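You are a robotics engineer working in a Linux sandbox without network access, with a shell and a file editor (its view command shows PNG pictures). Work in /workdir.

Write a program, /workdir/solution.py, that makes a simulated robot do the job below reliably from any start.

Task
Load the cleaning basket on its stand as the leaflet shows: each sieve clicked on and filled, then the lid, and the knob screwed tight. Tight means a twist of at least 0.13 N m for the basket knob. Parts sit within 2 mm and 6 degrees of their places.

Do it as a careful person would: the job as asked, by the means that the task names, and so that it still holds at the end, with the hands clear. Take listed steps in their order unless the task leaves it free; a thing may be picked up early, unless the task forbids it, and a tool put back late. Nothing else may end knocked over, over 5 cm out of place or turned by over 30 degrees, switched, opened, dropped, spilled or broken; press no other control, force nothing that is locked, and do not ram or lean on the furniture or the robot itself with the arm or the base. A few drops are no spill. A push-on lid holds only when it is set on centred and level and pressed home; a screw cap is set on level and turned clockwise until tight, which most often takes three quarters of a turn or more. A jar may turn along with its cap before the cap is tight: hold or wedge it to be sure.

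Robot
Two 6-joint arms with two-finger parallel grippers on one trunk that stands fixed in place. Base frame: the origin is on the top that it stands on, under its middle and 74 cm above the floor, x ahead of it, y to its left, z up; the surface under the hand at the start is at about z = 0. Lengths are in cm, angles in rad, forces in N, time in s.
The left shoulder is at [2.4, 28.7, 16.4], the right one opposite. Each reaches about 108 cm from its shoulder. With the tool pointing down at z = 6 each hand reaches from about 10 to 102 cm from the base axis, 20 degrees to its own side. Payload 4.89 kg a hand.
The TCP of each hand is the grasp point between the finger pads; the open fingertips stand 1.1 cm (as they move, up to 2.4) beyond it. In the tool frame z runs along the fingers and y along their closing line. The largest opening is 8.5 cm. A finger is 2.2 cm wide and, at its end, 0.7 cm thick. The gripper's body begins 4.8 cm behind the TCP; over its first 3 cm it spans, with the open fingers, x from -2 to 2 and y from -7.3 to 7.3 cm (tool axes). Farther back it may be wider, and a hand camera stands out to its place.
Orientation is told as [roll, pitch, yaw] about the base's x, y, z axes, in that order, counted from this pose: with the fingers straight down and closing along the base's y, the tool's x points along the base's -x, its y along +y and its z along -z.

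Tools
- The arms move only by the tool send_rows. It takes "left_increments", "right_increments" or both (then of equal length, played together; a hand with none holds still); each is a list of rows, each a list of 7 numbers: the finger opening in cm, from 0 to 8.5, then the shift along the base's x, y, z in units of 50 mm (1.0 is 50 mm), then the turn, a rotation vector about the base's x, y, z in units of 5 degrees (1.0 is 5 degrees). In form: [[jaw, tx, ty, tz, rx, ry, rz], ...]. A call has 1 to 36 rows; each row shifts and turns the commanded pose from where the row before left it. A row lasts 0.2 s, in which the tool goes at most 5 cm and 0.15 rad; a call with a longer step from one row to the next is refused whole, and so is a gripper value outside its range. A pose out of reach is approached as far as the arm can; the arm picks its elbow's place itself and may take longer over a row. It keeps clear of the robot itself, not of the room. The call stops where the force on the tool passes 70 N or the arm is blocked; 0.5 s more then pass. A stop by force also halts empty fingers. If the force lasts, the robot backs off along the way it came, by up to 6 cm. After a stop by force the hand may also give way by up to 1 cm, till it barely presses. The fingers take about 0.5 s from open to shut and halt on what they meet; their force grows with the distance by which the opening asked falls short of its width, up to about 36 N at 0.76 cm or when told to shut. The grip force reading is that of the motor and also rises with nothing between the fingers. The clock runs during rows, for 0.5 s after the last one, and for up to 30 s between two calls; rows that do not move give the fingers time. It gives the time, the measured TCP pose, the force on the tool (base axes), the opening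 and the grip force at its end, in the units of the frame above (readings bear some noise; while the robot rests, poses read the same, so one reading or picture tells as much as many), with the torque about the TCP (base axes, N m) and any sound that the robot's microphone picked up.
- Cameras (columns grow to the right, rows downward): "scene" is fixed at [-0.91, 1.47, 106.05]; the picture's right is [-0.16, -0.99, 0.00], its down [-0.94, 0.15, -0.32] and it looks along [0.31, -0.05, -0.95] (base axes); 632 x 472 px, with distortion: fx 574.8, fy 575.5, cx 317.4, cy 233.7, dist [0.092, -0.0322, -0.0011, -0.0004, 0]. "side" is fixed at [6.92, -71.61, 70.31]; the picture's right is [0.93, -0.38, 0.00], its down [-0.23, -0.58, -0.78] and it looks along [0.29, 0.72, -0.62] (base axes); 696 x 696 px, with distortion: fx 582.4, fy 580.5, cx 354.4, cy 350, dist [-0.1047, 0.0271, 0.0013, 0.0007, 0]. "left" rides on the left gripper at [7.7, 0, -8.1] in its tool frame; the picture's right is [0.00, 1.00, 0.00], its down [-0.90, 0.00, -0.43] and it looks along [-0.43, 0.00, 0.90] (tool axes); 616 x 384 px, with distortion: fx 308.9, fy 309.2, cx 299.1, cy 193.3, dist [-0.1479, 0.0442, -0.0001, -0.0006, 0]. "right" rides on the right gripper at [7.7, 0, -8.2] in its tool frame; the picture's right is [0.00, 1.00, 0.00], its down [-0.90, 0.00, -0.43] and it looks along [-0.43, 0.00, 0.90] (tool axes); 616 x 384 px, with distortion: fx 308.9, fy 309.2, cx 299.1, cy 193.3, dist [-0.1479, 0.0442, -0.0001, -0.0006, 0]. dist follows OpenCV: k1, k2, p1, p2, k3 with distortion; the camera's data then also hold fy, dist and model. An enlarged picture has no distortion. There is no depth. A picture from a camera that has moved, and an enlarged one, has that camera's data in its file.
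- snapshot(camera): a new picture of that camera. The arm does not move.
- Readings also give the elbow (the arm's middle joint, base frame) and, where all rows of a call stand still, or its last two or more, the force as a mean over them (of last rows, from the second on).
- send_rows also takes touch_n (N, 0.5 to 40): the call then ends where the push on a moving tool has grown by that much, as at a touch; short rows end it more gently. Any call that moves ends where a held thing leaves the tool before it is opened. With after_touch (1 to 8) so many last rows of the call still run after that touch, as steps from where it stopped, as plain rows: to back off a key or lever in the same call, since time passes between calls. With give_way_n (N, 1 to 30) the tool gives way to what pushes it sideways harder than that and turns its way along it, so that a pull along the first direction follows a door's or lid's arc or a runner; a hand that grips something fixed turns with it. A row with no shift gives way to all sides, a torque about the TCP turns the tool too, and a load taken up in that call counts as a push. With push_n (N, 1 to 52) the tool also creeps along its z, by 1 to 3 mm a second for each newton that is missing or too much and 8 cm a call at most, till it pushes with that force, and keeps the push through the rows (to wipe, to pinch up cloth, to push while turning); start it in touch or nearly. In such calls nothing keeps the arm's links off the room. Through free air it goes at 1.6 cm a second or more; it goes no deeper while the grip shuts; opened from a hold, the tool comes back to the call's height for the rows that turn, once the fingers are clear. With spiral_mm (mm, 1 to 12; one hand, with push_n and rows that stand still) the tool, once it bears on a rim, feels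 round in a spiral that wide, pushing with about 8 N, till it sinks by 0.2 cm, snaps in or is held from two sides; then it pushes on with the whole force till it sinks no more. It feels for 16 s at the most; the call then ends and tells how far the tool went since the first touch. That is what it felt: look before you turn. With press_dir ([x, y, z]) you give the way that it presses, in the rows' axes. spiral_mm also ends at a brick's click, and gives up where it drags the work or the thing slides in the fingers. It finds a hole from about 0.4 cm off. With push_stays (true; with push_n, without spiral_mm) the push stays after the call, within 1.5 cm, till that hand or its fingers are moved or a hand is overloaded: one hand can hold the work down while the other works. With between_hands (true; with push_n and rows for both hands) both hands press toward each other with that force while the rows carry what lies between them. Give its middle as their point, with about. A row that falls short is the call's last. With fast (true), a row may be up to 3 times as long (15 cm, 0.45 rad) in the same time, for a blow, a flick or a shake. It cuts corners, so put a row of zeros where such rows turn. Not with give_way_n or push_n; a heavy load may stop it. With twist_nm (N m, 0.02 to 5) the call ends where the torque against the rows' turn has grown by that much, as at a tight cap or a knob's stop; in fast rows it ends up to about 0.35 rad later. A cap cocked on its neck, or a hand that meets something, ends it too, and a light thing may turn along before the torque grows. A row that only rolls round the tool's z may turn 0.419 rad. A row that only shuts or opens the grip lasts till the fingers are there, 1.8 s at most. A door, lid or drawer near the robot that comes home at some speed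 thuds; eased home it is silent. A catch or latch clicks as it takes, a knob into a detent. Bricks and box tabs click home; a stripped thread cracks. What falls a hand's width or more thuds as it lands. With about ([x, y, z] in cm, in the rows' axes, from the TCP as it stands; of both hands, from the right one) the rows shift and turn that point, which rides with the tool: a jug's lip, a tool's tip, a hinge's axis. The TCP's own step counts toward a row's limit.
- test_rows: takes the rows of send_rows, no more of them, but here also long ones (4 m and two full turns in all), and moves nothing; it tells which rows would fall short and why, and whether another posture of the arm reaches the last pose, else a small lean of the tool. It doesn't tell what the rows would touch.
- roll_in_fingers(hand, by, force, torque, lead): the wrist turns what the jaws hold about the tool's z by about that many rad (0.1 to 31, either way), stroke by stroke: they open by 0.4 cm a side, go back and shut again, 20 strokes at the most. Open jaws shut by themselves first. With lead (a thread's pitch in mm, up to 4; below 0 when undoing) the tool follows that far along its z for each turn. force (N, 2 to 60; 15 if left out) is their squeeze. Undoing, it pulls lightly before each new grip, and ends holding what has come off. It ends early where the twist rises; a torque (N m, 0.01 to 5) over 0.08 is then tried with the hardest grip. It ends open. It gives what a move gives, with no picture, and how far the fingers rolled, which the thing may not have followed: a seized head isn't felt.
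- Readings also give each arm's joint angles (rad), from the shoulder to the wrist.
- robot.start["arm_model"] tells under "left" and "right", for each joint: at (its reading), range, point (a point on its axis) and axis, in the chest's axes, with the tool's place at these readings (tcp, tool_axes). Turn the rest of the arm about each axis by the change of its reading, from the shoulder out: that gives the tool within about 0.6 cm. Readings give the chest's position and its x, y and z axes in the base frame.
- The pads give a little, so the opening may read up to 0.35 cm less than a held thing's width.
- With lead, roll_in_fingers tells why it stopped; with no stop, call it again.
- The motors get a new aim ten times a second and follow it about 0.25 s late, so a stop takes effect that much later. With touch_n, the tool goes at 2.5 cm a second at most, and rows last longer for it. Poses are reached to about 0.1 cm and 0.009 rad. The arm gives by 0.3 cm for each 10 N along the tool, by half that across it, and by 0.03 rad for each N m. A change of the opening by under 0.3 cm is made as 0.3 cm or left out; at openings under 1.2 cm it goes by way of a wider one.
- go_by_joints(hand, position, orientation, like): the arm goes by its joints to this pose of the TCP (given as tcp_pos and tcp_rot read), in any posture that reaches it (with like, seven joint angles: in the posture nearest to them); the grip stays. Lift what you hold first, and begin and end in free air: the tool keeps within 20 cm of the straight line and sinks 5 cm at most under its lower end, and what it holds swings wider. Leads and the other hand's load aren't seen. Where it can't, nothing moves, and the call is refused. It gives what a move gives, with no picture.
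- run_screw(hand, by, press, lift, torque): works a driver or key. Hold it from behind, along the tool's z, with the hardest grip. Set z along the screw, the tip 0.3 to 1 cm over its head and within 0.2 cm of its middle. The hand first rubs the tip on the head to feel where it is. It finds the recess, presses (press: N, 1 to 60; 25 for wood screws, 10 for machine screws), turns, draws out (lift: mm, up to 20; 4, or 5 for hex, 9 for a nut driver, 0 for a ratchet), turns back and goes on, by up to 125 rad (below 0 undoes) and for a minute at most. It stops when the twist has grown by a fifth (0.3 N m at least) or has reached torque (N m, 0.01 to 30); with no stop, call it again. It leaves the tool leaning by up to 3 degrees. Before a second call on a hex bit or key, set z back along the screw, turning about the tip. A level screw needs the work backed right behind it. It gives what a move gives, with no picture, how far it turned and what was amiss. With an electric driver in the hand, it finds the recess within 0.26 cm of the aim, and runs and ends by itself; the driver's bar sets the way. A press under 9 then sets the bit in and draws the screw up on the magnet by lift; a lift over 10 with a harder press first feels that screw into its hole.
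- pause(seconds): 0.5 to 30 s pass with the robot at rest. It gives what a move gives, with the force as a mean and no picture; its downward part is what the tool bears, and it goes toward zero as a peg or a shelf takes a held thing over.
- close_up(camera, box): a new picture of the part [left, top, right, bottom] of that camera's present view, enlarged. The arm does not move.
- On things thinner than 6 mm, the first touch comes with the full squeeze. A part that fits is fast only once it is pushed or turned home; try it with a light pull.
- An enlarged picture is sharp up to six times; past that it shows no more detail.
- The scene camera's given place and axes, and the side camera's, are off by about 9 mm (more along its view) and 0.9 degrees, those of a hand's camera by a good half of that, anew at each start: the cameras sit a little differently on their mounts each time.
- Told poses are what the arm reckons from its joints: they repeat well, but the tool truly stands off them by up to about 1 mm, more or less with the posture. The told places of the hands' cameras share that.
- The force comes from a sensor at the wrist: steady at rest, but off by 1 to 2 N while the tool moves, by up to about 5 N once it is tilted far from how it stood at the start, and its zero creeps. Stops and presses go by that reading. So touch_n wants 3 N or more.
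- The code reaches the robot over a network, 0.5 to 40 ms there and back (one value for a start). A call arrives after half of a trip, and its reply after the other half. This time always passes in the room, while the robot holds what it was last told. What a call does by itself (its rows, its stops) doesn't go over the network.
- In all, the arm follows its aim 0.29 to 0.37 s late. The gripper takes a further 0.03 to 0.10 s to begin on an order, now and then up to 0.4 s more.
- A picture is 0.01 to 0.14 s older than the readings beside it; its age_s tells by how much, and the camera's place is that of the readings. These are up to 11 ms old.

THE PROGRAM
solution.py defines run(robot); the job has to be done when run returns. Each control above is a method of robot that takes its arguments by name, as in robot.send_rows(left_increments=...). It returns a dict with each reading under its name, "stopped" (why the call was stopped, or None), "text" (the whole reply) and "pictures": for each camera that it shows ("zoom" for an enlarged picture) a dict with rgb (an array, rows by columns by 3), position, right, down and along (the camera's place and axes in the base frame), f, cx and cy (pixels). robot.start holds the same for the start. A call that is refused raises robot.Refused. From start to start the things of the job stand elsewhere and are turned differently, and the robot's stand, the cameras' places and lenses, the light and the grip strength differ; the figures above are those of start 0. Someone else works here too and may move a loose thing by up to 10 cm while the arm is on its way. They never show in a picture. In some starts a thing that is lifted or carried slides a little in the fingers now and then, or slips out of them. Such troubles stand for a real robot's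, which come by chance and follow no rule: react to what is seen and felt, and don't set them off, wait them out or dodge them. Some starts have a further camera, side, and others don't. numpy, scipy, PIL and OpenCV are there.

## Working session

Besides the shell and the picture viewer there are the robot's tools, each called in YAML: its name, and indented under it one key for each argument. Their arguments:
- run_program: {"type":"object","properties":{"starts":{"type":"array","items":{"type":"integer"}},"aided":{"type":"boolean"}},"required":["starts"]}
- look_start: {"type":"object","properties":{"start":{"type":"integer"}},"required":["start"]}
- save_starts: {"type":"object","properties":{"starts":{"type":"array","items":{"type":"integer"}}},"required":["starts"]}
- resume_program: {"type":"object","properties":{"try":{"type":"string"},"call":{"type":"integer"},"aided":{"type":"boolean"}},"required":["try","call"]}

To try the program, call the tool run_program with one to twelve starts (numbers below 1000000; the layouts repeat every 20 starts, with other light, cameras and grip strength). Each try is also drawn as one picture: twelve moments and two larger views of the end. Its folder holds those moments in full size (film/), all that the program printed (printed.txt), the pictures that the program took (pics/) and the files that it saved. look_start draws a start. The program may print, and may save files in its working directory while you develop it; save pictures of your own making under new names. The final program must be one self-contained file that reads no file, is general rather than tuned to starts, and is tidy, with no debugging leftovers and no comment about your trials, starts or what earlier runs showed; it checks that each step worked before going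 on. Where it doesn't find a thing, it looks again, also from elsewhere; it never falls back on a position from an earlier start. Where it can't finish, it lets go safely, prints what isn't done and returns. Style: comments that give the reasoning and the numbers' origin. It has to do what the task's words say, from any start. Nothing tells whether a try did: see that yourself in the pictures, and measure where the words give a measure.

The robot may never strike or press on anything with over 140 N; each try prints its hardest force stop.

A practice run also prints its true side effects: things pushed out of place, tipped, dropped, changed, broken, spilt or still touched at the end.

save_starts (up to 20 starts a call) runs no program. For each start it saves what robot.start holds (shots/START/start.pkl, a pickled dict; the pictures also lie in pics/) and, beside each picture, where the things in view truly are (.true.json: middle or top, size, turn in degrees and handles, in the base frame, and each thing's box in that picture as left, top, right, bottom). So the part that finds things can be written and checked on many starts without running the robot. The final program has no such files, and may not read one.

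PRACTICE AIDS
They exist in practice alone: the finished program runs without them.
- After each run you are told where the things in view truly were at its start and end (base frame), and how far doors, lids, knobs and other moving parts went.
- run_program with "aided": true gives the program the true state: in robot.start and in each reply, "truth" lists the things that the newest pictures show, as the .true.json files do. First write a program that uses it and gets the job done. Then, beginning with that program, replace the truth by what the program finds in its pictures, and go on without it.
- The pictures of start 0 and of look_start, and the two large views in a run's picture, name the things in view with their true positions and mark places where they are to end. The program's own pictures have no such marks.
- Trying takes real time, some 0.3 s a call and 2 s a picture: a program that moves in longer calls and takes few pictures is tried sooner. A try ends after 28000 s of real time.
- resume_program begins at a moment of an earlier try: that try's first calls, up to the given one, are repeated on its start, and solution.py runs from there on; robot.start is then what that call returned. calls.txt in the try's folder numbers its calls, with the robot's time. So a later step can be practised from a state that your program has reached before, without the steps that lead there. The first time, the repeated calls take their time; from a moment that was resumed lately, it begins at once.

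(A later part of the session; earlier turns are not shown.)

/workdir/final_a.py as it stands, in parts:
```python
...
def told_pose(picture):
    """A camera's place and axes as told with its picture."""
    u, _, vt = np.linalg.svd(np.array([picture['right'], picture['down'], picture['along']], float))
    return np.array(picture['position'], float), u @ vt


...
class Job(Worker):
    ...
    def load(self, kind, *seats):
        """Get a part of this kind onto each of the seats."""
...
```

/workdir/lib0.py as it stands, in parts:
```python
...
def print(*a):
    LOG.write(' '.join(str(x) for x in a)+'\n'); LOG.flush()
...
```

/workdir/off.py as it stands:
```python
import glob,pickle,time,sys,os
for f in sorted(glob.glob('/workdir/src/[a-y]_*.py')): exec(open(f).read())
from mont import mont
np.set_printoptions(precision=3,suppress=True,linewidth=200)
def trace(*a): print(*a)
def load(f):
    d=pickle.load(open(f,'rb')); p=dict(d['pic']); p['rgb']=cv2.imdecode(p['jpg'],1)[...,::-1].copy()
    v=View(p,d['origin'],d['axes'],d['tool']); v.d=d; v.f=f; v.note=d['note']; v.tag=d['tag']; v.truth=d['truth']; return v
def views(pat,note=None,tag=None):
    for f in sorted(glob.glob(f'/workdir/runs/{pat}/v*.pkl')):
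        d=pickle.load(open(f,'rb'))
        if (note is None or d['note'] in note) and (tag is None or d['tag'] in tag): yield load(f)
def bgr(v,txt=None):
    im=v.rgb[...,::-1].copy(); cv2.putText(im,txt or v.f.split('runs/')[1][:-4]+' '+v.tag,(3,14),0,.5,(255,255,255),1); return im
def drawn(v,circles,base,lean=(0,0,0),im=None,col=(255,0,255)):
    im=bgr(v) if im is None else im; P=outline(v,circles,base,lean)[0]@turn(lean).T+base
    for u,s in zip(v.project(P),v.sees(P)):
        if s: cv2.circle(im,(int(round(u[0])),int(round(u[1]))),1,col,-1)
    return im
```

run_program:
  starts: [60,61,62,63,64,65,66,67,68,69]

```text
start 60: the program ran to its end; ended at 843 s after 654 calls; force stops 0; side effects: none; picture: runs/027_start60/film.png
truly, at the start (base frame, cm): empty steel case middle [22.8, -15.6, 2.0], turned -130.0 degrees; empty steel case middle [20.7, -21.5, 2.0], turned -105.0 degrees; empty steel case middle [18.6, -27.3, 2.0], turned -80.0 degrees; gold bezel middle [28.1, -17.5, 1.8], turned -130.0 degrees; gold bezel middle [26.0, -23.4, 1.8], turned -105.0 degrees; gold bezel middle [23.9, -29.2, 1.8], turned -80.0 degrees; copper case cover middle [33.3, -19.4, 1.8], turned -130.0 degrees; copper case cover middle [31.3, -25.2, 1.8], turned -105.0 degrees; copper case cover middle [29.2, -31.1, 1.8], turned -80.0 degrees; gauze lid middle [43.0, -1.5, 0.6], turned -111.0 degrees; red rimmed sieve middle [25.9, 15.9, 1.6], turned 77.0 degrees; yellow rimmed sieve middle [32.9, 33.2, 1.6], turned 126.0 degrees; blue rimmed sieve middle [41.7, 15.3, 2.2], turned -97.0 degrees; basket knob middle [49.4, -22.4, 0.9], turned 55.0 degrees; basket leaflet middle [62.6, 0.0, 13.3], turned -90.0 degrees; winding key middle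 [38.9, -41.2, 2.3], turned -90.0 degrees
truly, at the end (base frame, cm): empty steel case middle [33.5, 0.1, 2.9], turned -89.0 degrees; empty steel case middle [28.9, 2.7, 2.9], turned -149.0 degrees; empty steel case middle [29.0, -2.8, 2.9], turned -28.0 degrees; gold bezel middle [33.6, 0.1, 5.0], turned -128.0 degrees; gold bezel middle [28.9, 2.7, 5.0], turned -162.0 degrees; gold bezel middle [28.9, -2.8, 5.0], turned -17.0 degrees; copper case cover middle [33.6, 0.1, 7.4], turned -126.0 degrees; copper case cover middle [28.8, 2.7, 7.4], turned -161.0 degrees; copper case cover middle [29.0, -2.7, 7.4], turned -18.0 degrees; gauze lid middle [30.5, 0.0, 9.7], turned -146.0 degrees; red rimmed sieve middle [30.5, 0.0, 3.8], turned 31.0 degrees; yellow rimmed sieve middle [30.5, 0.0, 6.1], turned 151.0 degrees; blue rimmed sieve middle [30.5, 0.0, 9.0], turned -88.0 degrees; basket knob middle [30.5, 0.0, 11.0], turned 38.0 degrees; pallet anchor middle [32.5, -40.8, 2.7], turned -90.0 degrees; winding key middle [38.9, -41.2, 2.3], turned -90.0 degrees
The basket is loaded and its knob is tight.

start 61: the program ran to its end; ended at 877 s after 639 calls; force stops 0; side effects: none; picture: runs/027_start61/film.png
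truly, at the start (base frame, cm): empty steel case middle [26.1, -15.8, 2.0], turned -128.0 degrees; empty steel case middle [24.2, -21.6, 2.0], turned -103.0 degrees; empty steel case middle [22.3, -27.5, 2.0], turned -78.0 degrees; gold bezel middle [31.4, -17.5, 1.8], turned -128.0 degrees; gold bezel middle [29.5, -23.4, 1.8], turned -103.0 degrees; gold bezel middle [27.6, -29.3, 1.8], turned -78.0 degrees; copper case cover middle [36.8, -19.2, 1.8], turned -128.0 degrees; copper case cover middle [34.9, -25.1, 1.8], turned -103.0 degrees; copper case cover middle [32.9, -31.0, 1.8], turned -78.0 degrees; gauze lid middle [43.5, 1.9, 0.6], turned -88.0 degrees; red rimmed sieve middle [16.2, 0.9, 1.6], turned 82.0 degrees; yellow rimmed sieve middle [35.0, 34.5, 1.6], turned 92.0 degrees; blue rimmed sieve middle [40.1, 18.0, 2.2], turned 95.0 degrees; basket knob middle [45.4, -30.5, 0.9], turned -159.0 degrees; basket leaflet middle [63.0, -2.4, 13.3], turned -88.0 degrees; winding key middle [38.9, -41.2, 2.3], turned -90.0 degrees
truly, at the end (base frame, cm): empty steel case middle [33.5, 0.0, 2.9], turned -90.0 degrees; empty steel case middle [28.9, 2.7, 2.9], turned -150.0 degrees; empty steel case middle [29.0, -2.8, 2.9], turned -30.0 degrees; gold bezel middle [33.5, 0.0, 5.0], turned -127.0 degrees; gold bezel middle [28.8, 2.7, 5.0], turned -161.0 degrees; gold bezel middle [29.0, -2.7, 5.0], turned -6.0 degrees; copper case cover middle [33.6, 0.0, 7.4], turned -124.0 degrees; copper case cover middle [28.8, 2.7, 7.4], turned -160.0 degrees; copper case cover middle [29.0, -2.7, 7.4], turned -16.0 degrees; gauze lid middle [30.5, 0.0, 9.7], turned -66.0 degrees; red rimmed sieve middle [30.5, 0.0, 3.8], turned 150.0 degrees; yellow rimmed sieve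 middle [30.5, 0.0, 6.1], turned 151.0 degrees; blue rimmed sieve middle [30.5, 0.0, 9.0], turned 152.0 degrees; basket knob middle [30.5, 0.0, 11.0], turned -173.0 degrees; pallet anchor middle [32.5, -40.8, 2.7], turned -90.0 degrees; winding key middle [38.9, -41.2, 2.3], turned -90.0 degrees
clicking on the red sieve: the left hand did not arrive (stopped in row 6 (left hand): the held thing left the tool; the commanded pose is now the measured one)
The basket is loaded and its knob is tight.

start 62: the program ran to its end; ended at 949 s after 694 calls; force stops 0; side effects: none; picture: runs/027_start62/film.png
truly, at the start (base frame, cm): empty steel case middle [30.3, -15.2, 2.0], turned -102.0 degrees; empty steel case middle [31.2, -21.3, 2.0], turned -77.0 degrees; empty steel case middle [32.0, -27.5, 2.0], turned -52.0 degrees; gold bezel middle [35.9, -14.4, 1.8], turned -102.0 degrees; gold bezel middle [36.7, -20.6, 1.8], turned -77.0 degrees; gold bezel middle [37.6, -26.7, 1.8], turned -52.0 degrees; copper case cover middle [41.4, -13.7, 1.8], turned -102.0 degrees; copper case cover middle [42.3, -19.8, 1.8], turned -77.0 degrees; copper case cover middle [43.1, -25.9, 1.8], turned -52.0 degrees; gauze lid middle [40.4, -0.6, 0.6], turned 34.0 degrees; red rimmed sieve middle [21.3, 13.7, 1.6], turned -109.0 degrees; yellow rimmed sieve middle [36.5, 31.4, 1.6], turned 59.0 degrees; blue rimmed sieve middle [41.9, 15.8, 2.2], turned -91.0 degrees; basket knob middle [21.6, -4.2, 0.9], turned -96.0 degrees; basket leaflet middle [62.5, -4.3, 13.3], turned -87.0 degrees; winding key middle [38.9, -41.2, 2.3], turned -90.0 degrees
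truly, at the end (base frame, cm): empty steel case middle [33.5, 0.1, 2.9], turned -89.0 degrees; empty steel case middle [28.9, 2.7, 2.9], turned -149.0 degrees; empty steel case middle [29.1, -2.7, 2.9], turned -29.0 degrees; gold bezel middle [33.6, 0.1, 5.0], turned -101.0 degrees; gold bezel middle [28.9, 2.7, 5.0], turned -136.0 degrees; gold bezel middle [29.0, -2.8, 5.0], turned 8.0 degrees; copper case cover middle [33.6, 0.1, 7.4], turned -100.0 degrees; copper case cover middle [28.9, 2.6, 7.4], turned -134.0 degrees; copper case cover middle [29.0, -2.7, 7.4], turned -17.0 degrees; gauze lid middle [30.5, 0.0, 9.7], turned 33.0 degrees; red rimmed sieve middle [30.5, 0.0, 3.8], turned -89.0 degrees; yellow rimmed sieve middle [30.5, 0.0, 6.1], turned 31.0 degrees; blue rimmed sieve middle [30.5, 0.0, 9.0], turned -88.0 degrees; basket knob middle [30.5, 0.0, 11.0], turned -113.0 degrees; pallet anchor middle [32.5, -40.7, 2.7], turned -90.0 degrees; winding key middle [38.9, -41.2, 2.3], turned -90.0 degrees
putting in the copper covers: the right hand did not arrive (stopped in row 8 (right hand): the held thing left the tool; the commanded pose is now the measured one)
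The basket is loaded and its knob is tight.

start 63: the program ran to its end; ended at 1018 s after 808 calls; force stops 0; side effects: none; picture: runs/027_start63/film.png
truly, at the start (base frame, cm): empty steel case middle [21.7, -19.8, 2.0], turned -101.0 degrees; empty steel case middle [22.6, -25.9, 2.0], turned -76.0 degrees; empty steel case middle [23.5, -32.0, 2.0], turned -51.0 degrees; gold bezel middle [27.2, -18.9, 1.8], turned -101.0 degrees; gold bezel middle [28.1, -25.1, 1.8], turned -76.0 degrees; gold bezel middle [29.1, -31.2, 1.8], turned -51.0 degrees; copper case cover middle [32.8, -18.1, 1.8], turned -101.0 degrees; copper case cover middle [33.7, -24.2, 1.8], turned -76.0 degrees; copper case cover middle [34.6, -30.4, 1.8], turned -51.0 degrees; gauze lid middle [37.5, -4.4, 0.6], turned -90.0 degrees; red rimmed sieve middle [21.8, 7.5, 1.6], turned -95.0 degrees; yellow rimmed sieve middle [9.1, 22.7, 1.6], turned 178.0 degrees; blue rimmed sieve middle [38.7, 10.4, 2.2], turned -171.0 degrees; basket knob middle [17.0, -3.2, 0.9], turned -150.0 degrees; basket leaflet middle [58.5, -2.1, 13.3], turned -90.0 degrees; movement leaflet middle [57.6, -75.0, 13.3], turned -90.0 degrees
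truly, at the end (base frame, cm): empty steel case middle [28.5, -5.0, 2.9], turned -91.0 degrees; empty steel case middle [23.9, -2.3, 2.9], turned -149.0 degrees; empty steel case middle [23.9, -7.8, 2.9], turned -29.0 degrees; gold bezel middle [28.6, -5.0, 5.0], turned -100.0 degrees; gold bezel middle [23.8, -2.3, 5.0], turned -135.0 degrees; gold bezel middle [24.0, -7.7, 5.0], turned 10.0 degrees; copper case cover middle [28.6, -4.9, 7.4], turned -100.0 degrees; copper case cover middle [23.9, -2.3, 7.4], turned -138.0 degrees; copper case cover middle [24.0, -7.8, 7.4], turned 8.0 degrees; gauze lid middle [25.5, -5.0, 9.7], turned -57.0 degrees; red rimmed sieve middle [25.5, -5.0, 3.8], turned -90.0 degrees; yellow rimmed sieve middle [25.5, -5.0, 6.1], turned 152.0 degrees; blue rimmed sieve middle [25.5, -5.0, 9.0], turned 151.0 degrees; basket knob middle [25.5, -5.0, 11.0], turned -173.0 degrees; winding key middle [33.9, -46.2, 2.3], turned -90.0 degrees; pallet anchor middle [27.5, -45.8, 2.7], turned -90.0 degrees
clicking on the red sieve: the red sieve is not where it was
putting in the steel cases: the right hand did not arrive (stopped in row 5 (right hand): the held thing left the tool; the commanded pose is now the measured one)
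The basket is loaded and its knob is tight.

start 64: the program ran to its end; ended at 853 s after 634 calls; force stops 0; side effects: none; picture: runs/027_start64/film.png
truly, at the start (base frame, cm): empty steel case middle [30.7, -16.0, 2.0], turned -117.0 degrees; empty steel case middle [29.9, -22.2, 2.0], turned -92.0 degrees; empty steel case middle [29.2, -28.3, 2.0], turned -67.0 degrees; gold bezel middle [36.2, -16.7, 1.8], turned -117.0 degrees; gold bezel middle [35.5, -22.8, 1.8], turned -92.0 degrees; gold bezel middle [34.8, -29.0, 1.8], turned -67.0 degrees; copper case cover middle [41.8, -17.3, 1.8], turned -117.0 degrees; copper case cover middle [41.1, -23.5, 1.8], turned -92.0 degrees; copper case cover middle [40.3, -29.6, 1.8], turned -67.0 degrees; gauze lid middle [43.3, 6.5, 0.6], turned -175.0 degrees; red rimmed sieve middle [28.2, 14.3, 1.6], turned 158.0 degrees; yellow rimmed sieve middle [30.4, 35.1, 1.6], turned -96.0 degrees; blue rimmed sieve middle [43.9, 20.4, 2.2], turned 90.0 degrees; basket knob middle [7.4, -17.5, 0.9], turned 53.0 degrees; basket leaflet middle [63.4, -1.9, 13.3], turned -90.0 degrees; winding key middle [38.9, -41.2, 2.3], turned -90.0 degrees
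truly, at the end (base frame, cm): empty steel case middle [33.6, 0.0, 2.9], turned -89.0 degrees; empty steel case middle [28.9, 2.7, 2.9], turned -149.0 degrees; empty steel case middle [29.0, -2.7, 2.9], turned -28.0 degrees; gold bezel middle [33.5, 0.0, 5.0], turned -116.0 degrees; gold bezel middle [28.9, 2.8, 5.0], turned -152.0 degrees; gold bezel middle [29.0, -2.7, 5.0], turned -7.0 degrees; copper case cover middle [33.6, 0.1, 7.4], turned -117.0 degrees; copper case cover middle [28.9, 2.7, 7.4], turned -151.0 degrees; copper case cover middle [29.0, -2.8, 7.4], turned -5.0 degrees; gauze lid middle [30.5, 0.0, 9.7], turned -176.0 degrees; red rimmed sieve middle [30.5, 0.0, 3.8], turned 151.0 degrees; yellow rimmed sieve middle [30.5, 0.0, 6.1], turned -90.0 degrees; blue rimmed sieve middle [30.5, 0.0, 9.0], turned 31.0 degrees; basket knob middle [30.5, 0.0, 11.0], turned 37.0 degrees; pallet anchor middle [32.5, -40.8, 2.7], turned -90.0 degrees; winding key middle [38.9, -41.2, 2.3], turned -90.0 degrees
The basket is loaded and its knob is tight.

start 65: the program ran to its end; ended at 850 s after 628 calls; force stops 0; side effects: none; picture: runs/027_start65/film.png
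truly, at the start (base frame, cm): empty steel case middle [26.9, -12.2, 2.0], turned -123.0 degrees; empty steel case middle [25.6, -18.2, 2.0], turned -98.0 degrees; empty steel case middle [24.2, -24.3, 2.0], turned -73.0 degrees; gold bezel middle [32.4, -13.4, 1.8], turned -123.0 degrees; gold bezel middle [31.0, -19.5, 1.8], turned -98.0 degrees; gold bezel middle [29.6, -25.5, 1.8], turned -73.0 degrees; copper case cover middle [37.9, -14.7, 1.8], turned -123.0 degrees; copper case cover middle [36.5, -20.7, 1.8], turned -98.0 degrees; copper case cover middle [35.1, -26.8, 1.8], turned -73.0 degrees; gauze lid middle [42.8, 0.9, 0.6], turned -94.0 degrees; red rimmed sieve middle [27.7, 17.7, 1.6], turned -94.0 degrees; yellow rimmed sieve middle [36.1, 37.8, 1.6], turned 36.0 degrees; blue rimmed sieve middle [44.0, 16.9, 2.2], turned -84.0 degrees; basket knob middle [24.7, 3.1, 0.9], turned -67.0 degrees; basket leaflet middle [62.9, -2.0, 13.3], turned -91.0 degrees; winding key middle [38.9, -41.2, 2.3], turned -90.0 degrees
truly, at the end (base frame, cm): empty steel case middle [33.5, 0.0, 2.9], turned -90.0 degrees; empty steel case middle [28.9, 2.7, 2.9], turned -149.0 degrees; empty steel case middle [29.0, -2.7, 2.9], turned -30.0 degrees; gold bezel middle [33.6, 0.1, 5.0], turned -123.0 degrees; gold bezel middle [28.8, 2.7, 5.0], turned -157.0 degrees; gold bezel middle [29.0, -2.8, 5.0], turned -13.0 degrees; copper case cover middle [33.6, 0.0, 7.4], turned -119.0 degrees; copper case cover middle [28.9, 2.7, 7.4], turned -156.0 degrees; copper case cover middle [29.0, -2.8, 7.4], turned -13.0 degrees; gauze lid middle [30.5, -0.1, 9.7], turned -61.0 degrees; red rimmed sieve middle [30.5, 0.0, 3.8], turned -89.0 degrees; yellow rimmed sieve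 middle [30.5, 0.0, 6.1], turned 31.0 degrees; blue rimmed sieve middle [30.5, 0.0, 9.0], turned -88.0 degrees; basket knob middle [30.5, 0.0, 11.0], turned -80.0 degrees; pallet anchor middle [32.5, -40.8, 2.7], turned -90.0 degrees; winding key middle [38.9, -41.2, 2.3], turned -90.0 degrees
making room: the basket knob is not between the fingers
The basket is loaded and its knob is tight.

start 66: the program ran to its end; ended at 2339 s after 1560 calls; force stops 0; side effects: none; picture: runs/027_start66/film.png
truly, at the start (base frame, cm): empty steel case middle [18.7, -12.1, 2.0], turned -149.0 degrees; empty steel case middle [14.8, -17.0, 2.0], turned -124.0 degrees; empty steel case middle [11.0, -21.8, 2.0], turned -99.0 degrees; gold bezel middle [23.1, -15.6, 1.8], turned -149.0 degrees; gold bezel middle [19.2, -20.4, 1.8], turned -124.0 degrees; gold bezel middle [15.4, -25.3, 1.8], turned -99.0 degrees; copper case cover middle [27.5, -19.1, 1.8], turned -149.0 degrees; copper case cover middle [23.6, -23.9, 1.8], turned -124.0 degrees; copper case cover middle [19.7, -28.8, 1.8], turned -99.0 degrees; gauze lid middle [44.7, 1.4, 0.6], turned -95.0 degrees; red rimmed sieve middle [19.6, 14.4, 1.6], turned -56.0 degrees; yellow rimmed sieve middle [36.8, 31.0, 1.6], turned 53.0 degrees; blue rimmed sieve middle [42.6, 14.9, 2.2], turned -92.0 degrees; basket knob middle [35.9, -8.7, 0.9], turned 171.0 degrees; basket leaflet middle [63.3, -4.7, 13.3], turned -89.0 degrees; movement leaflet middle [62.6, -70.0, 13.3], turned -90.0 degrees
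truly, at the end (base frame, cm): empty steel case middle [33.6, 0.0, 2.9], turned -90.0 degrees; empty steel case middle [28.9, 2.7, 2.9], turned -150.0 degrees; empty steel case middle [28.9, -2.8, 2.9], turned -30.0 degrees; gold bezel middle [33.6, 0.0, 5.0], turned -148.0 degrees; gold bezel middle [28.8, 2.6, 5.0], turned 177.0 degrees; gold bezel middle [29.0, -2.8, 5.0], turned -37.0 degrees; copper case cover middle [28.8, 2.6, 7.4], turned 154.0 degrees; copper case cover middle [33.6, 0.2, 7.4], turned -119.0 degrees; copper case cover middle [25.8, -11.4, 0.2], turned 20.0 degrees; gauze lid middle [44.7, 1.4, 0.6], turned -95.0 degrees; red rimmed sieve middle [30.5, 0.0, 3.8], turned -89.0 degrees; yellow rimmed sieve middle [30.5, 0.0, 6.1], turned 32.0 degrees; blue rimmed sieve middle [30.5, 0.0, 9.0], turned -88.0 degrees; basket knob middle [38.2, -11.6, 0.9], turned 170.0 degrees; pallet anchor middle [32.5, -40.8, 2.7], turned -90.0 degrees; winding key middle [38.9, -41.2, 2.3], turned -90.0 degrees
putting in the copper covers: the right hand did not arrive (stopped in row 20 (right hand): the held thing left the tool; the commanded pose is now the measured one)
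putting in the copper covers: the fingers met something above the copper cover
putting in the copper covers: the copper cover is not where it was
putting in the copper covers: the fingers met something above the copper cover
putting in the copper covers: the fingers met something above the copper cover
putting in the copper covers: the fingers met something above the copper cover
putting in the copper covers: the copper cover is not where it was
putting in the copper covers: the fingers met something above the copper cover
putting in the copper covers: the fingers met something above the copper cover
putting in the copper covers: the fingers met something above the copper cover
putting in the copper covers: the copper cover is not where it was
putting in the copper covers: the copper cover is not where it was
Not done: putting in the copper covers, and the steps after it.

start 67: the program ran to its end; ended at 850 s after 617 calls; force stops 0; side effects: none; picture: runs/027_start67/film.png
truly, at the start (base frame, cm): empty steel case middle [33.7, -12.7, 2.0], turned -113.0 degrees; empty steel case middle [33.3, -18.9, 2.0], turned -88.0 degrees; empty steel case middle [33.0, -25.1, 2.0], turned -63.0 degrees; gold bezel middle [39.3, -13.0, 1.8], turned -113.0 degrees; gold bezel middle [38.9, -19.2, 1.8], turned -88.0 degrees; gold bezel middle [38.6, -25.4, 1.8], turned -63.0 degrees; copper case cover middle [44.9, -13.3, 1.8], turned -113.0 degrees; copper case cover middle [44.5, -19.5, 1.8], turned -88.0 degrees; copper case cover middle [44.2, -25.7, 1.8], turned -63.0 degrees; gauze lid middle [43.6, -0.4, 0.6], turned 97.0 degrees; red rimmed sieve middle [21.6, 14.4, 1.6], turned -71.0 degrees; yellow rimmed sieve middle [44.0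, 35.7, 1.6], turned -47.0 degrees; blue rimmed sieve middle [42.0, 16.0, 2.2], turned -90.0 degrees; basket knob middle [20.3, -3.5, 0.9], turned 16.0 degrees; basket leaflet middle [63.6, 0.4, 13.3], turned -91.0 degrees; movement leaflet middle [62.6, -70.0, 13.3], turned -90.0 degrees
truly, at the end (base frame, cm): empty steel case middle [33.6, 0.0, 2.9], turned -89.0 degrees; empty steel case middle [28.9, 2.7, 2.9], turned -149.0 degrees; empty steel case middle [29.0, -2.8, 2.9], turned -28.0 degrees; gold bezel middle [33.6, 0.1, 5.0], turned -112.0 degrees; gold bezel middle [28.8, 2.6, 5.0], turned -148.0 degrees; gold bezel middle [29.0, -2.7, 5.0], turned -2.0 degrees; copper case cover middle [33.5, 0.1, 7.4], turned -112.0 degrees; copper case cover middle [28.9, 2.6, 7.4], turned -147.0 degrees; copper case cover middle [29.0, -2.7, 7.4], turned -1.0 degrees; gauze lid middle [30.6, 0.0, 9.7], turned 73.0 degrees; red rimmed sieve middle [30.5, 0.0, 3.8], turned -89.0 degrees; yellow rimmed sieve middle [30.5, 0.0, 6.1], turned -89.0 degrees; blue rimmed sieve middle [30.5, 0.0, 9.0], turned -88.0 degrees; basket knob middle [30.5, 0.0, 11.0], turned -14.0 degrees; pallet anchor middle [32.5, -40.8, 2.7], turned -90.0 degrees; winding key middle [38.9, -41.2, 2.3], turned -90.0 degrees
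clicking on the red sieve: the fingers met something above the red sieve
The basket is loaded and its knob is tight.

start 68: the program ran to its end; ended at 858 s after 659 calls; force stops 0; side effects: none; picture: runs/027_start68/film.png
truly, at the start (base frame, cm): empty steel case middle [25.7, -26.6, 2.0], turned -117.0 degrees; empty steel case middle [25.0, -32.8, 2.0], turned -92.0 degrees; empty steel case middle [24.2, -38.9, 2.0], turned -67.0 degrees; gold bezel middle [31.3, -27.3, 1.8], turned -117.0 degrees; gold bezel middle [30.5, -33.5, 1.8], turned -92.0 degrees; gold bezel middle [29.8, -39.6, 1.8], turned -67.0 degrees; copper case cover middle [36.8, -28.0, 1.8], turned -117.0 degrees; copper case cover middle [36.1, -34.1, 1.8], turned -92.0 degrees; copper case cover middle [35.3, -40.3, 1.8], turned -67.0 degrees; gauze lid middle [44.3, -7.7, 0.6], turned -93.0 degrees; red rimmed sieve middle [15.6, -1.9, 1.6], turned -168.0 degrees; yellow rimmed sieve middle [43.1, 24.1, 1.6], turned 176.0 degrees; blue rimmed sieve middle [41.6, 8.0, 2.2], turned -82.0 degrees; basket knob middle [47.2, -29.3, 0.9], turned 168.0 degrees; basket leaflet middle [62.9, -9.0, 13.3], turned -88.0 degrees; winding key middle [38.9, -51.2, 2.3], turned -90.0 degrees
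truly, at the end (base frame, cm): empty steel case middle [33.5, -10.0, 2.9], turned -90.0 degrees; empty steel case middle [28.9, -7.3, 2.9], turned -150.0 degrees; empty steel case middle [29.0, -12.7, 2.9], turned -31.0 degrees; gold bezel middle [33.6, -10.0, 5.0], turned -116.0 degrees; gold bezel middle [28.8, -7.3, 5.0], turned -150.0 degrees; gold bezel middle [29.0, -12.8, 5.0], turned -15.0 degrees; copper case cover middle [33.5, -9.9, 7.4], turned -116.0 degrees; copper case cover middle [28.8, -7.3, 7.4], turned -152.0 degrees; copper case cover middle [29.0, -12.8, 7.4], turned -5.0 degrees; gauze lid middle [30.5, -10.0, 9.7], turned -94.0 degrees; red rimmed sieve middle [30.5, -10.0, 3.8], turned 150.0 degrees; yellow rimmed sieve middle [30.5, -10.0, 6.1], turned 151.0 degrees; blue rimmed sieve middle [30.5, -10.0, 9.0], turned -89.0 degrees; basket knob middle [30.5, -10.0, 11.0], turned 150.0 degrees; case parts board middle [30.5, -33.5, 0.9], turned -97.0 degrees; pallet anchor middle [32.5, -50.8, 2.7], turned -90.0 degrees
The basket is loaded and its knob is tight.

start 69: the program ran to its end; ended at 913 s after 725 calls; force stops 0; side effects: none; picture: runs/027_start69/film.png
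truly, at the start (base frame, cm): empty steel case middle [25.6, -30.0, 2.0], turned -79.0 degrees; empty steel case middle [28.9, -35.3, 2.0], turned -54.0 degrees; empty steel case middle [32.1, -40.6, 2.0], turned -29.0 degrees; gold bezel middle [30.4, -27.1, 1.8], turned -79.0 degrees; gold bezel middle [33.6, -32.4, 1.8], turned -54.0 degrees; gold bezel middle [36.9, -37.7, 1.8], turned -29.0 degrees; copper case cover middle [35.2, -24.2, 1.8], turned -79.0 degrees; copper case cover middle [38.4, -29.5, 1.8], turned -54.0 degrees; copper case cover middle [41.6, -34.8, 1.8], turned -29.0 degrees; gauze lid middle [37.7, -9.4, 0.6], turned -133.0 degrees; red rimmed sieve middle [18.9, 7.8, 1.6], turned -115.0 degrees; yellow rimmed sieve middle [17.7, 26.3, 1.6], turned 159.0 degrees; blue rimmed sieve middle [39.0, 9.7, 2.2], turned -88.0 degrees; basket knob middle [20.6, -5.3, 0.9], turned 12.0 degrees; basket leaflet middle [57.0, -13.3, 13.3], turned -90.0 degrees; winding key middle [33.9, -51.2, 2.3], turned -90.0 degrees
truly, at the end (base frame, cm): empty steel case middle [28.5, -10.0, 2.9], turned -90.0 degrees; empty steel case middle [23.9, -7.3, 2.9], turned -150.0 degrees; empty steel case middle [23.9, -12.7, 2.9], turned -31.0 degrees; gold bezel middle [28.6, -10.0, 5.0], turned -77.0 degrees; gold bezel middle [23.9, -7.3, 5.0], turned -112.0 degrees; gold bezel middle [24.0, -12.7, 5.0], turned 32.0 degrees; copper case cover middle [28.5, -10.0, 7.4], turned -77.0 degrees; copper case cover middle [23.9, -7.3, 7.4], turned -114.0 degrees; copper case cover middle [24.0, -12.8, 7.4], turned 29.0 degrees; gauze lid middle [25.4, -10.0, 9.7], turned -100.0 degrees; red rimmed sieve middle [25.5, -10.0, 3.8], turned -90.0 degrees; yellow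 rimmed sieve middle [25.5, -10.0, 6.1], turned 151.0 degrees; blue rimmed sieve middle [25.5, -10.0, 9.0], turned -89.0 degrees; basket knob middle [25.5, -10.0, 11.0], turned -6.0 degrees; case parts board middle [33.6, -32.4, 0.9], turned -59.0 degrees; winding key middle [33.9, -51.2, 2.3], turned -90.0 degrees
clicking on the red sieve: the red sieve is not where it was
The basket is loaded and its knob is tight.
```

View /workdir/runs/027_start66/film.png

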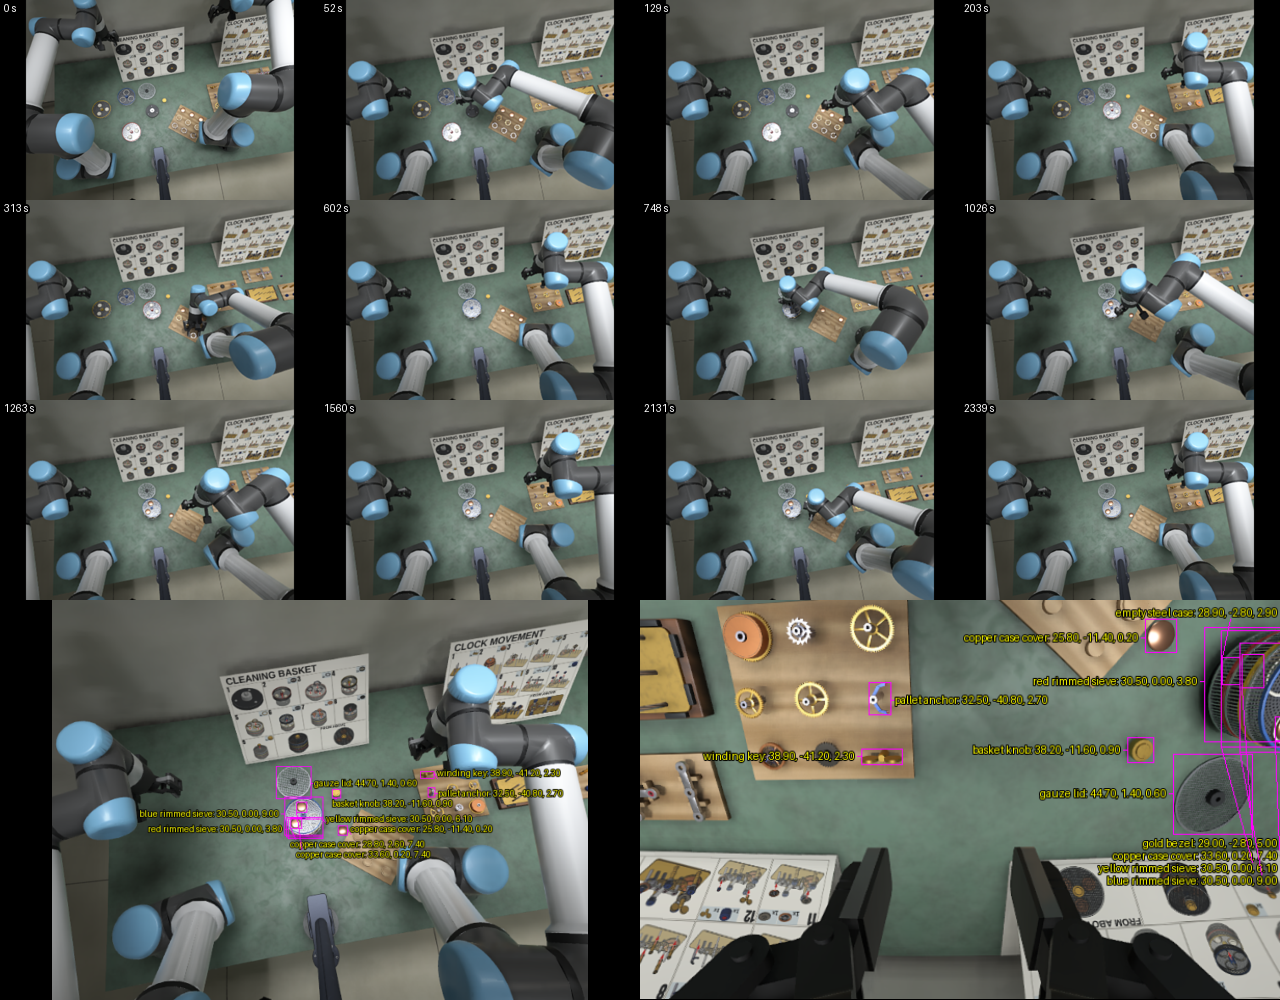

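```bash
cd /workdir; ls runs/027_start66 runs/027_start66/film; ls runs/027_start66/pics | wc -l; ls runs/027_start66/pics | tail -8; head -5 runs/027_start66/calls.txt; grep -n "left the tool" runs/027_start66/calls.txt | head
```

```text
runs/027_start66:
calls.txt
film
film.png
pics
printed.txt
solution.py

runs/027_start66/film:
00_0s.png
01_52s.png
02_129s.png
03_203s.png
04_313s.png
05_602s.png
06_748s.png
07_1026s.png
08_1263s.png
09_1560s.png
10_2131s.png
11_2339s.png
1820
993_zoom.json
993_zoom.png
994_zoom.json
994_zoom.png
997_zoom.json
997_zoom.png
999_zoom.json
999_zoom.png
1 4.3 s send_rows
2 7.6 s send_rows
3 7.6 s snapshot
4 10.4 s send_rows
5 11.5 s send_rows
```

```bash
cd /workdir && python - <<'E'
import json,glob,os,numpy as np,cv2
fs=sorted(glob.glob('runs/027_start66/pics/*_zoom.json'),key=lambda f:int(os.path.basename(f).split('_')[0]))
print(json.load(open(fs[-1])))
sel=[]
for f in fs:
    d=json.load(open(f)); n=int(os.path.basename(f).split('_')[0])
    if n<500: continue
    im=cv2.imread(f[:-4]+'png')
    o=np.array(d['position']); A=np.array([d['right'],d['down'],d['along']]); l=A@(np.array([25.8,-11.4,0.2])-o)
    u=l[:2]/l[2]*d['f']+[d['cx'],d['cy']]
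    if abs(u[0]/im.shape[1]-.5)<.25 and abs(u[1]/im.shape[0]-.5)<.25 and l[2]<22: sel.append((n,im,l[2]))
print([(n,round(z,1)) for n,_,z in sel])
ims=[cv2.putText(cv2.resize(im,(400,400)),str(n),(5,25),0,0.8,(0,255,255),2) for n,im,_ in sel[:12]]
ims+=[ims[0]*0]*(12-len(ims))
cv2.imwrite('v/a.png',np.vstack([np.hstack(ims[i:i+4]) for i in range(0,12,4)]))
E
```

```text
{'position': [22.91, -4.3, 16.74], 'right': [0.9324, 0.3614, -0.0006], 'down': [0.3264, -0.8413, 0.4309], 'along': [0.1552, -0.402, -0.9024], 'f': 972.8, 'cx': 314.5, 'cy': 185.3, 'age_s': 0.046}
[(825, np.float64(18.3)), (954, np.float64(18.3)), (1002, np.float64(18.1)), (1053, np.float64(18.2)), (1174, np.float64(18.2)), (1223, np.float64(18.3)), (1274, np.float64(18.0)), (1406, np.float64(18.3)), (1456, np.float64(18.2)), (1505, np.float64(18.2)), (1630, np.float64(18.2))]
```

View /workdir/v/a.png

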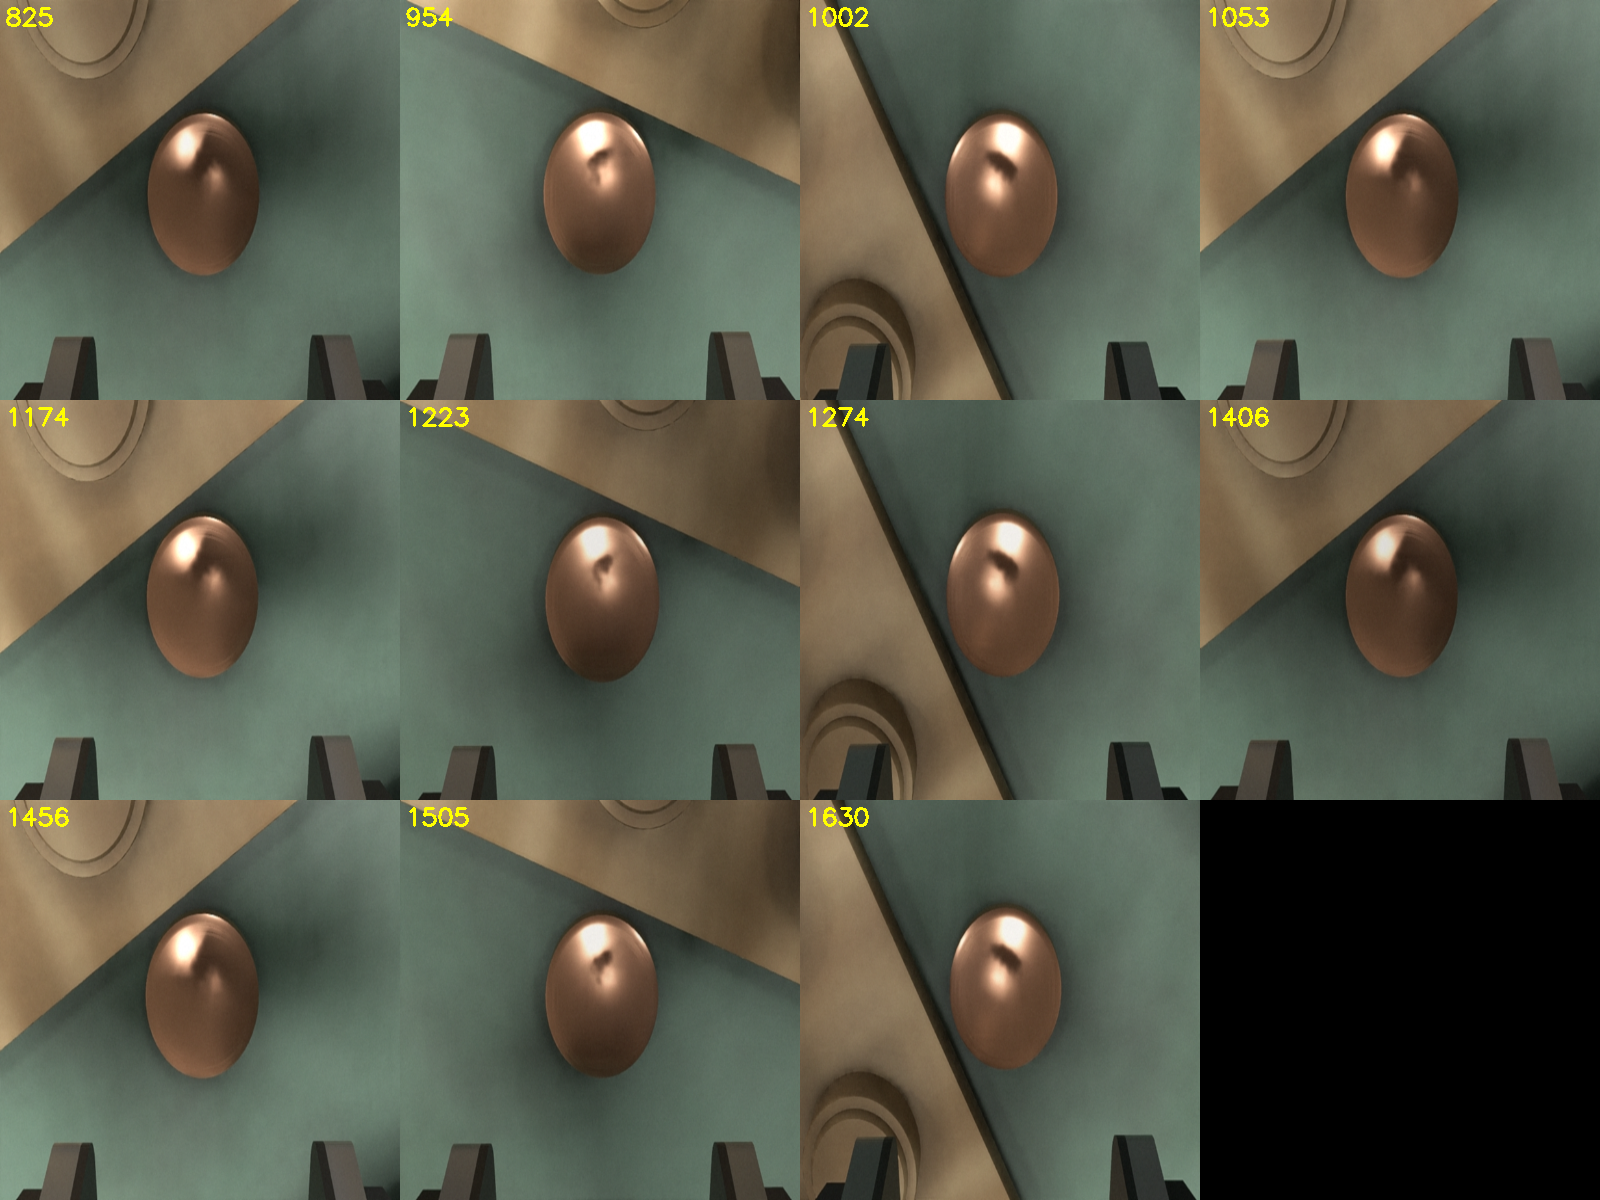

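```bash
cd /workdir && python - <<'E'
import pickle,glob,json,numpy as np
s=pickle.load(open(sorted(glob.glob('shots/*/start.pkl'))[0],'rb'))
for side in ('left','right'):
    m=s['arm_model'][side]; print(side); 
    print(json.dumps(m,default=lambda a:np.round(a,3).tolist())[:2500])
print({k:v for k,v in s.items() if k not in('pictures','arm_model','text','truth')})
for f in glob.glob('shots/*/pics/*.true.json')[:60]:
    d=json.load(open(f))
    for t in (d if isinstance(d,list) else d.get('things',[])):
        if 'case parts board' in t.get('name',''): print(f,t); break
    else: continue
    break
E
```

```text
left
{"at": [0.26546, 0.10105, 0.0, 1.47568, 1.57586, 1.56992, 0.26546], "range": [[-2.96706, 2.96706], [-1.65806, 1.95477], [0.0, 0.0], [0.03491, 2.86234], [-1.15192, 4.76475], [-2.96706, 2.96706], [-3.05433, 3.05433]], "point": [[6.0, 42.0, 0.0], [2.38, 28.68, 0.0], [2.38, 28.68, 0.0], [9.95, 40.2, 42.29], [47.78, 29.92, 42.06], [44.45, 17.66, 42.06], [54.09, 15.03, 32.05]], "axis": [[0.0, 0.0, -1.0], [0.2624, 0.965, 0.0], [0.0, 0.0, 0.0], [0.2624, 0.965, 0.0], [-0.2624, -0.965, 0.0], [0.965, -0.2624, -0.0007], [0.0009, 0.0007, 1.0]], "slides": [false, false, false, false, false, false, false], "tcp": [54.07, 15.02, 17.85], "tool_axes": [[-1.0, 0.0, 0.0009], [0.0, 1.0, -0.0007], [-0.0009, -0.0007, -1.0]]}
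right
{"at": [-0.21345, -0.12025, 0.0, 1.87815, 1.75999, 1.57324, -0.21328], "range": [[-2.96706, 2.96706], [-1.65806, 1.95477], [0.0, 0.0], [0.03491, 2.86234], [-1.15192, 4.76475], [-2.96706, 2.96706], [-3.05433, 3.05433]], "point": [[6.0, -42.0, 0.0], [8.92, -28.51, 0.0], [8.92, -28.51, 0.0], [1.17, -40.24, 42.2], [38.81, -48.39, 34.9], [41.5, -35.98, 34.9], [51.28, -38.13, 24.92]], "axis": [[0.0, 0.0, 1.0], [0.2118, 0.9773, 0.0], [0.0, 0.0, 0.0], [0.2118, 0.9773, 0.0], [-0.2118, -0.9773, 0.0], [-0.9773, 0.2118, -0.002], [0.0014, -0.0027, -1.0]], "slides": [false, false, false, false, false, false, false], "tcp": [51.31, -38.16, 10.72], "tool_axes": [[-1.0, 0.0001, -0.0014], [0.0001, 1.0, -0.0027], [0.0014, -0.0027, -1.0]]}
{'stopped': None, 't': 0.0, 'left_tcp_pos': [54.1, 15.03, 34.27], 'left_tcp_rot': [0.0, 0.002, 0.0], 'left_contact_force': [0.0, 0.0, 0.0], 'left_wrist_torque': [0.0, 0.0, 0.0], 'left_grip_width': 8.52, 'left_grip_force': 0.0, 'left_joint angles': [0.265, 0.101, 0.0, 1.475, 1.576, 1.569, 0.265], 'left_elbow': [10.01, 40.19, 58.69], 'right_tcp_pos': [51.3, -38.18, 27.11], 'right_tcp_rot': [-0.004, -0.002, 0.0], 'right_contact_force': [0.0, 0.0, 0.0], 'right_wrist_torque': [0.0, 0.0, 0.0], 'right_grip_width': 8.52, 'right_grip_force': 0.0, 'right_joint angles': [-0.213, -0.12, 0.0, 1.878, 1.759, 1.573, -0.213], 'right_elbow': [1.19, -40.19, 58.59], 'chest position': [-0.01, -0.0, 16.38], 'chest axes': [[1.0, -0.0002, 0.0], [0.0002, 1.0, 0.0], [0.0, 0.0, 1.0]]}
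```

```bash
cd /workdir && cat show.py lg.sh; ./lg.sh 024_start1 | tail -32 | cut -c1-220; python - <<'E'
import pickle,glob
for f in sorted(glob.glob('runs/024_start1/v*.pkl'))[-40:]:
    d=pickle.load(open(f,'rb'))
    print(f[-8:],d['tag'],[(t['centre'],t.get('tilt')) for t in d['truth'] or [] if 'knob' in t['name']])
import json
for f in glob.glob('shots/*/pics/*.true.json'):
    d=json.load(open(f))
    s=json.dumps(d)
    if 'case parts board' in s:
        i=s.index('case parts board'); print(f,s[i-10:i+300]); break
E
```

```text
from off import *
# usage: show.py run n n n ... ; montage of views
ims=[]; run=None
for a in sys.argv[1:]:
    if not a.isdigit(): run=a; continue
    v=load(f'runs/{run}/v{int(a):03d}.pkl'); im=bgr(v); s=470/max(im.shape[:2]); ims.append(cv2.resize(im,None,fx=s,fy=s,interpolation=cv2.INTER_AREA))
mont(ims,4,'v/a.png')
#!/bin/bash
# log without rows, views, twists, recognise
grep -vE '^ *[0-9]+\.[0-9] +(\. |view |twist |recognise )' runs/$1/log.txt
1945.0 stray basket knob [28.923 -7.664  0.231] [0.564 0.029 0.   ] 0.360 0.274
1945.0    truth [([33.5, -6.1, 1.4], 90)]
1945.0 RUMMAGE basket knob [ 25.72 -15.91   0.  ]
1965.0 stray basket knob [ 26.024 -15.475   0.085] [ 0.33  -0.037  0.   ] 0.396 0.250
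1965.0    truth [([33.5, -6.1, 1.4], 90)]
1965.0 RUMMAGE basket knob [ 31.71 -17.8    0.  ]
1988.3 stray basket knob [ 31.198 -17.546   0.261] [-0.061  0.094  0.   ] 0.404 0.274
1988.3    truth [([33.5, -6.1, 1.4], 90)]
1988.3 RUMMAGE basket knob [ 36.96 -19.45   0.  ]
2011.8 stray basket knob [ 37.204 -19.31    0.049] [-0.041 -0.318  0.   ] 0.399 0.274
2011.8    truth [([33.5, -6.1, 1.4], 90)]
2011.8 RUMMAGE basket knob [ 23.77 -21.76   0.  ]
2035.2 stray basket knob [ 24.132 -21.76    0.014] [ 0.026 -0.085  0.   ] 0.411 0.272
2035.2    truth [([33.5, -6.1, 1.4], 90)]
2035.2 RUMMAGE basket knob [ 29.76 -23.65   0.  ]
2058.7 stray basket knob [ 29.855 -23.432   0.257] [ 0.01  -0.269  0.   ] 0.418 0.270
2058.7    truth [([33.5, -6.1, 1.4], 90)]
2058.7 RUMMAGE basket knob [ 34.86 -25.3    0.  ]
2081.9 stray basket knob [ 35.254 -25.112   0.066] [ 0.015 -0.305  0.   ] 0.417 0.275
2081.9    truth [([33.5, -6.1, 1.4], 90)]
2081.9 RUMMAGE basket knob [ 21.37 -27.31   0.  ]
2107.2 stray basket knob [ 21.966 -27.522   0.096] [0.147 0.204 0.   ] 0.406 0.255
2107.2    truth [([33.5, -6.1, 1.4], 90)]
2107.2 RUMMAGE basket knob [ 27.66 -29.5    0.  ]
2130.0 stray basket knob [ 27.452 -29.388   0.277] [-0.093  0.044  0.   ] 0.426 0.271
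2130.0    truth [([33.5, -6.1, 1.4], 90)]
2130.0 RUMMAGE basket knob [ 32.76 -30.1    0.  ]
2151.9 stray basket knob [ 32.86  -30.544   0.098] [ 0.289 -0.016  0.   ] 0.371 0.240
2151.9    truth [([33.5, -6.1, 1.4], 90)]
2151.9 RUMMAGE basket knob [ 26.47 -42.2    0.  ]
2176.3 stray basket knob [ 27.133 -42.827   0.425] [-0.597 -0.44   0.   ] 0.206 0.177
2176.3    truth [([33.5, -6.1, 1.4], 90)]
v414.pkl survey [([33.5, -6.1, 1.4], 90)]
v415.pkl survey [([33.5, -6.1, 1.4], 90)]
v416.pkl survey [([33.5, -6.1, 1.4], 90)]
v417.pkl survey [([33.5, -6.1, 1.4], 90)]
v418.pkl survey [([33.5, -6.1, 1.4], 90)]
v419.pkl survey [([33.5, -6.1, 1.4], 90)]
v420.pkl survey [([33.5, -6.1, 1.4], 90)]
v421.pkl survey [([33.5, -6.1, 1.4], 90)]
v422.pkl survey [([33.5, -6.1, 1.4], 90)]
v423.pkl survey [([33.5, -6.1, 1.4], 90)]
v424.pkl survey [([33.5, -6.1, 1.4], 90)]
v425.pkl survey [([33.5, -6.1, 1.4], 90)]
v426.pkl survey [([33.5, -6.1, 1.4], 90)]
v427.pkl survey [([33.5, -6.1, 1.4], 90)]
v428.pkl two_views [([33.5, -6.1, 1.4], 90)]
v429.pkl two_views [([33.5, -6.1, 1.4], 90)]
v430.pkl two_views [([33.5, -6.1, 1.4], 90)]
v431.pkl two_views [([33.5, -6.1, 1.4], 90)]
v432.pkl two_views [([33.5, -6.1, 1.4], 90)]
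v433.pkl two_views [([33.5, -6.1, 1.4], 90)]
v434.pkl two_views [([33.5, -6.1, 1.4], 90)]
v435.pkl two_views [([33.5, -6.1, 1.4], 90)]
v436.pkl two_views [([33.5, -6.1, 1.4], 90)]
v437.pkl two_views [([33.5, -6.1, 1.4], 90)]
v438.pkl two_views [([33.5, -6.1, 1.4], 90)]
v439.pkl two_views [([33.5, -6.1, 1.4], 90)]
v440.pkl two_views [([33.5, -6.1, 1.4], 90)]
v441.pkl two_views [([33.5, -6.1, 1.4], 90)]
v442.pkl two_views [([33.5, -6.1, 1.4], 90)]
v443.pkl two_views [([33.5, -6.1, 1.4], 90)]
v444.pkl two_views [([33.5, -6.1, 1.4], 90)]
v445.pkl two_views [([33.5, -6.1, 1.4], 90)]
v446.pkl two_views [([33.5, -6.1, 1.4], 90)]
v447.pkl two_views [([33.5, -6.1, 1.4], 90)]
v448.pkl two_views [([33.5, -6.1, 1.4], 90)]
v449.pkl two_views [([33.5, -6.1, 1.4], 90)]
v450.pkl two_views [([33.5, -6.1, 1.4], 90)]
v451.pkl two_views [([33.5, -6.1, 1.4], 90)]
v452.pkl two_views [([33.5, -6.1, 1.4], 90)]
v453.pkl two_views [([33.5, -6.1, 1.4], 90)]
```

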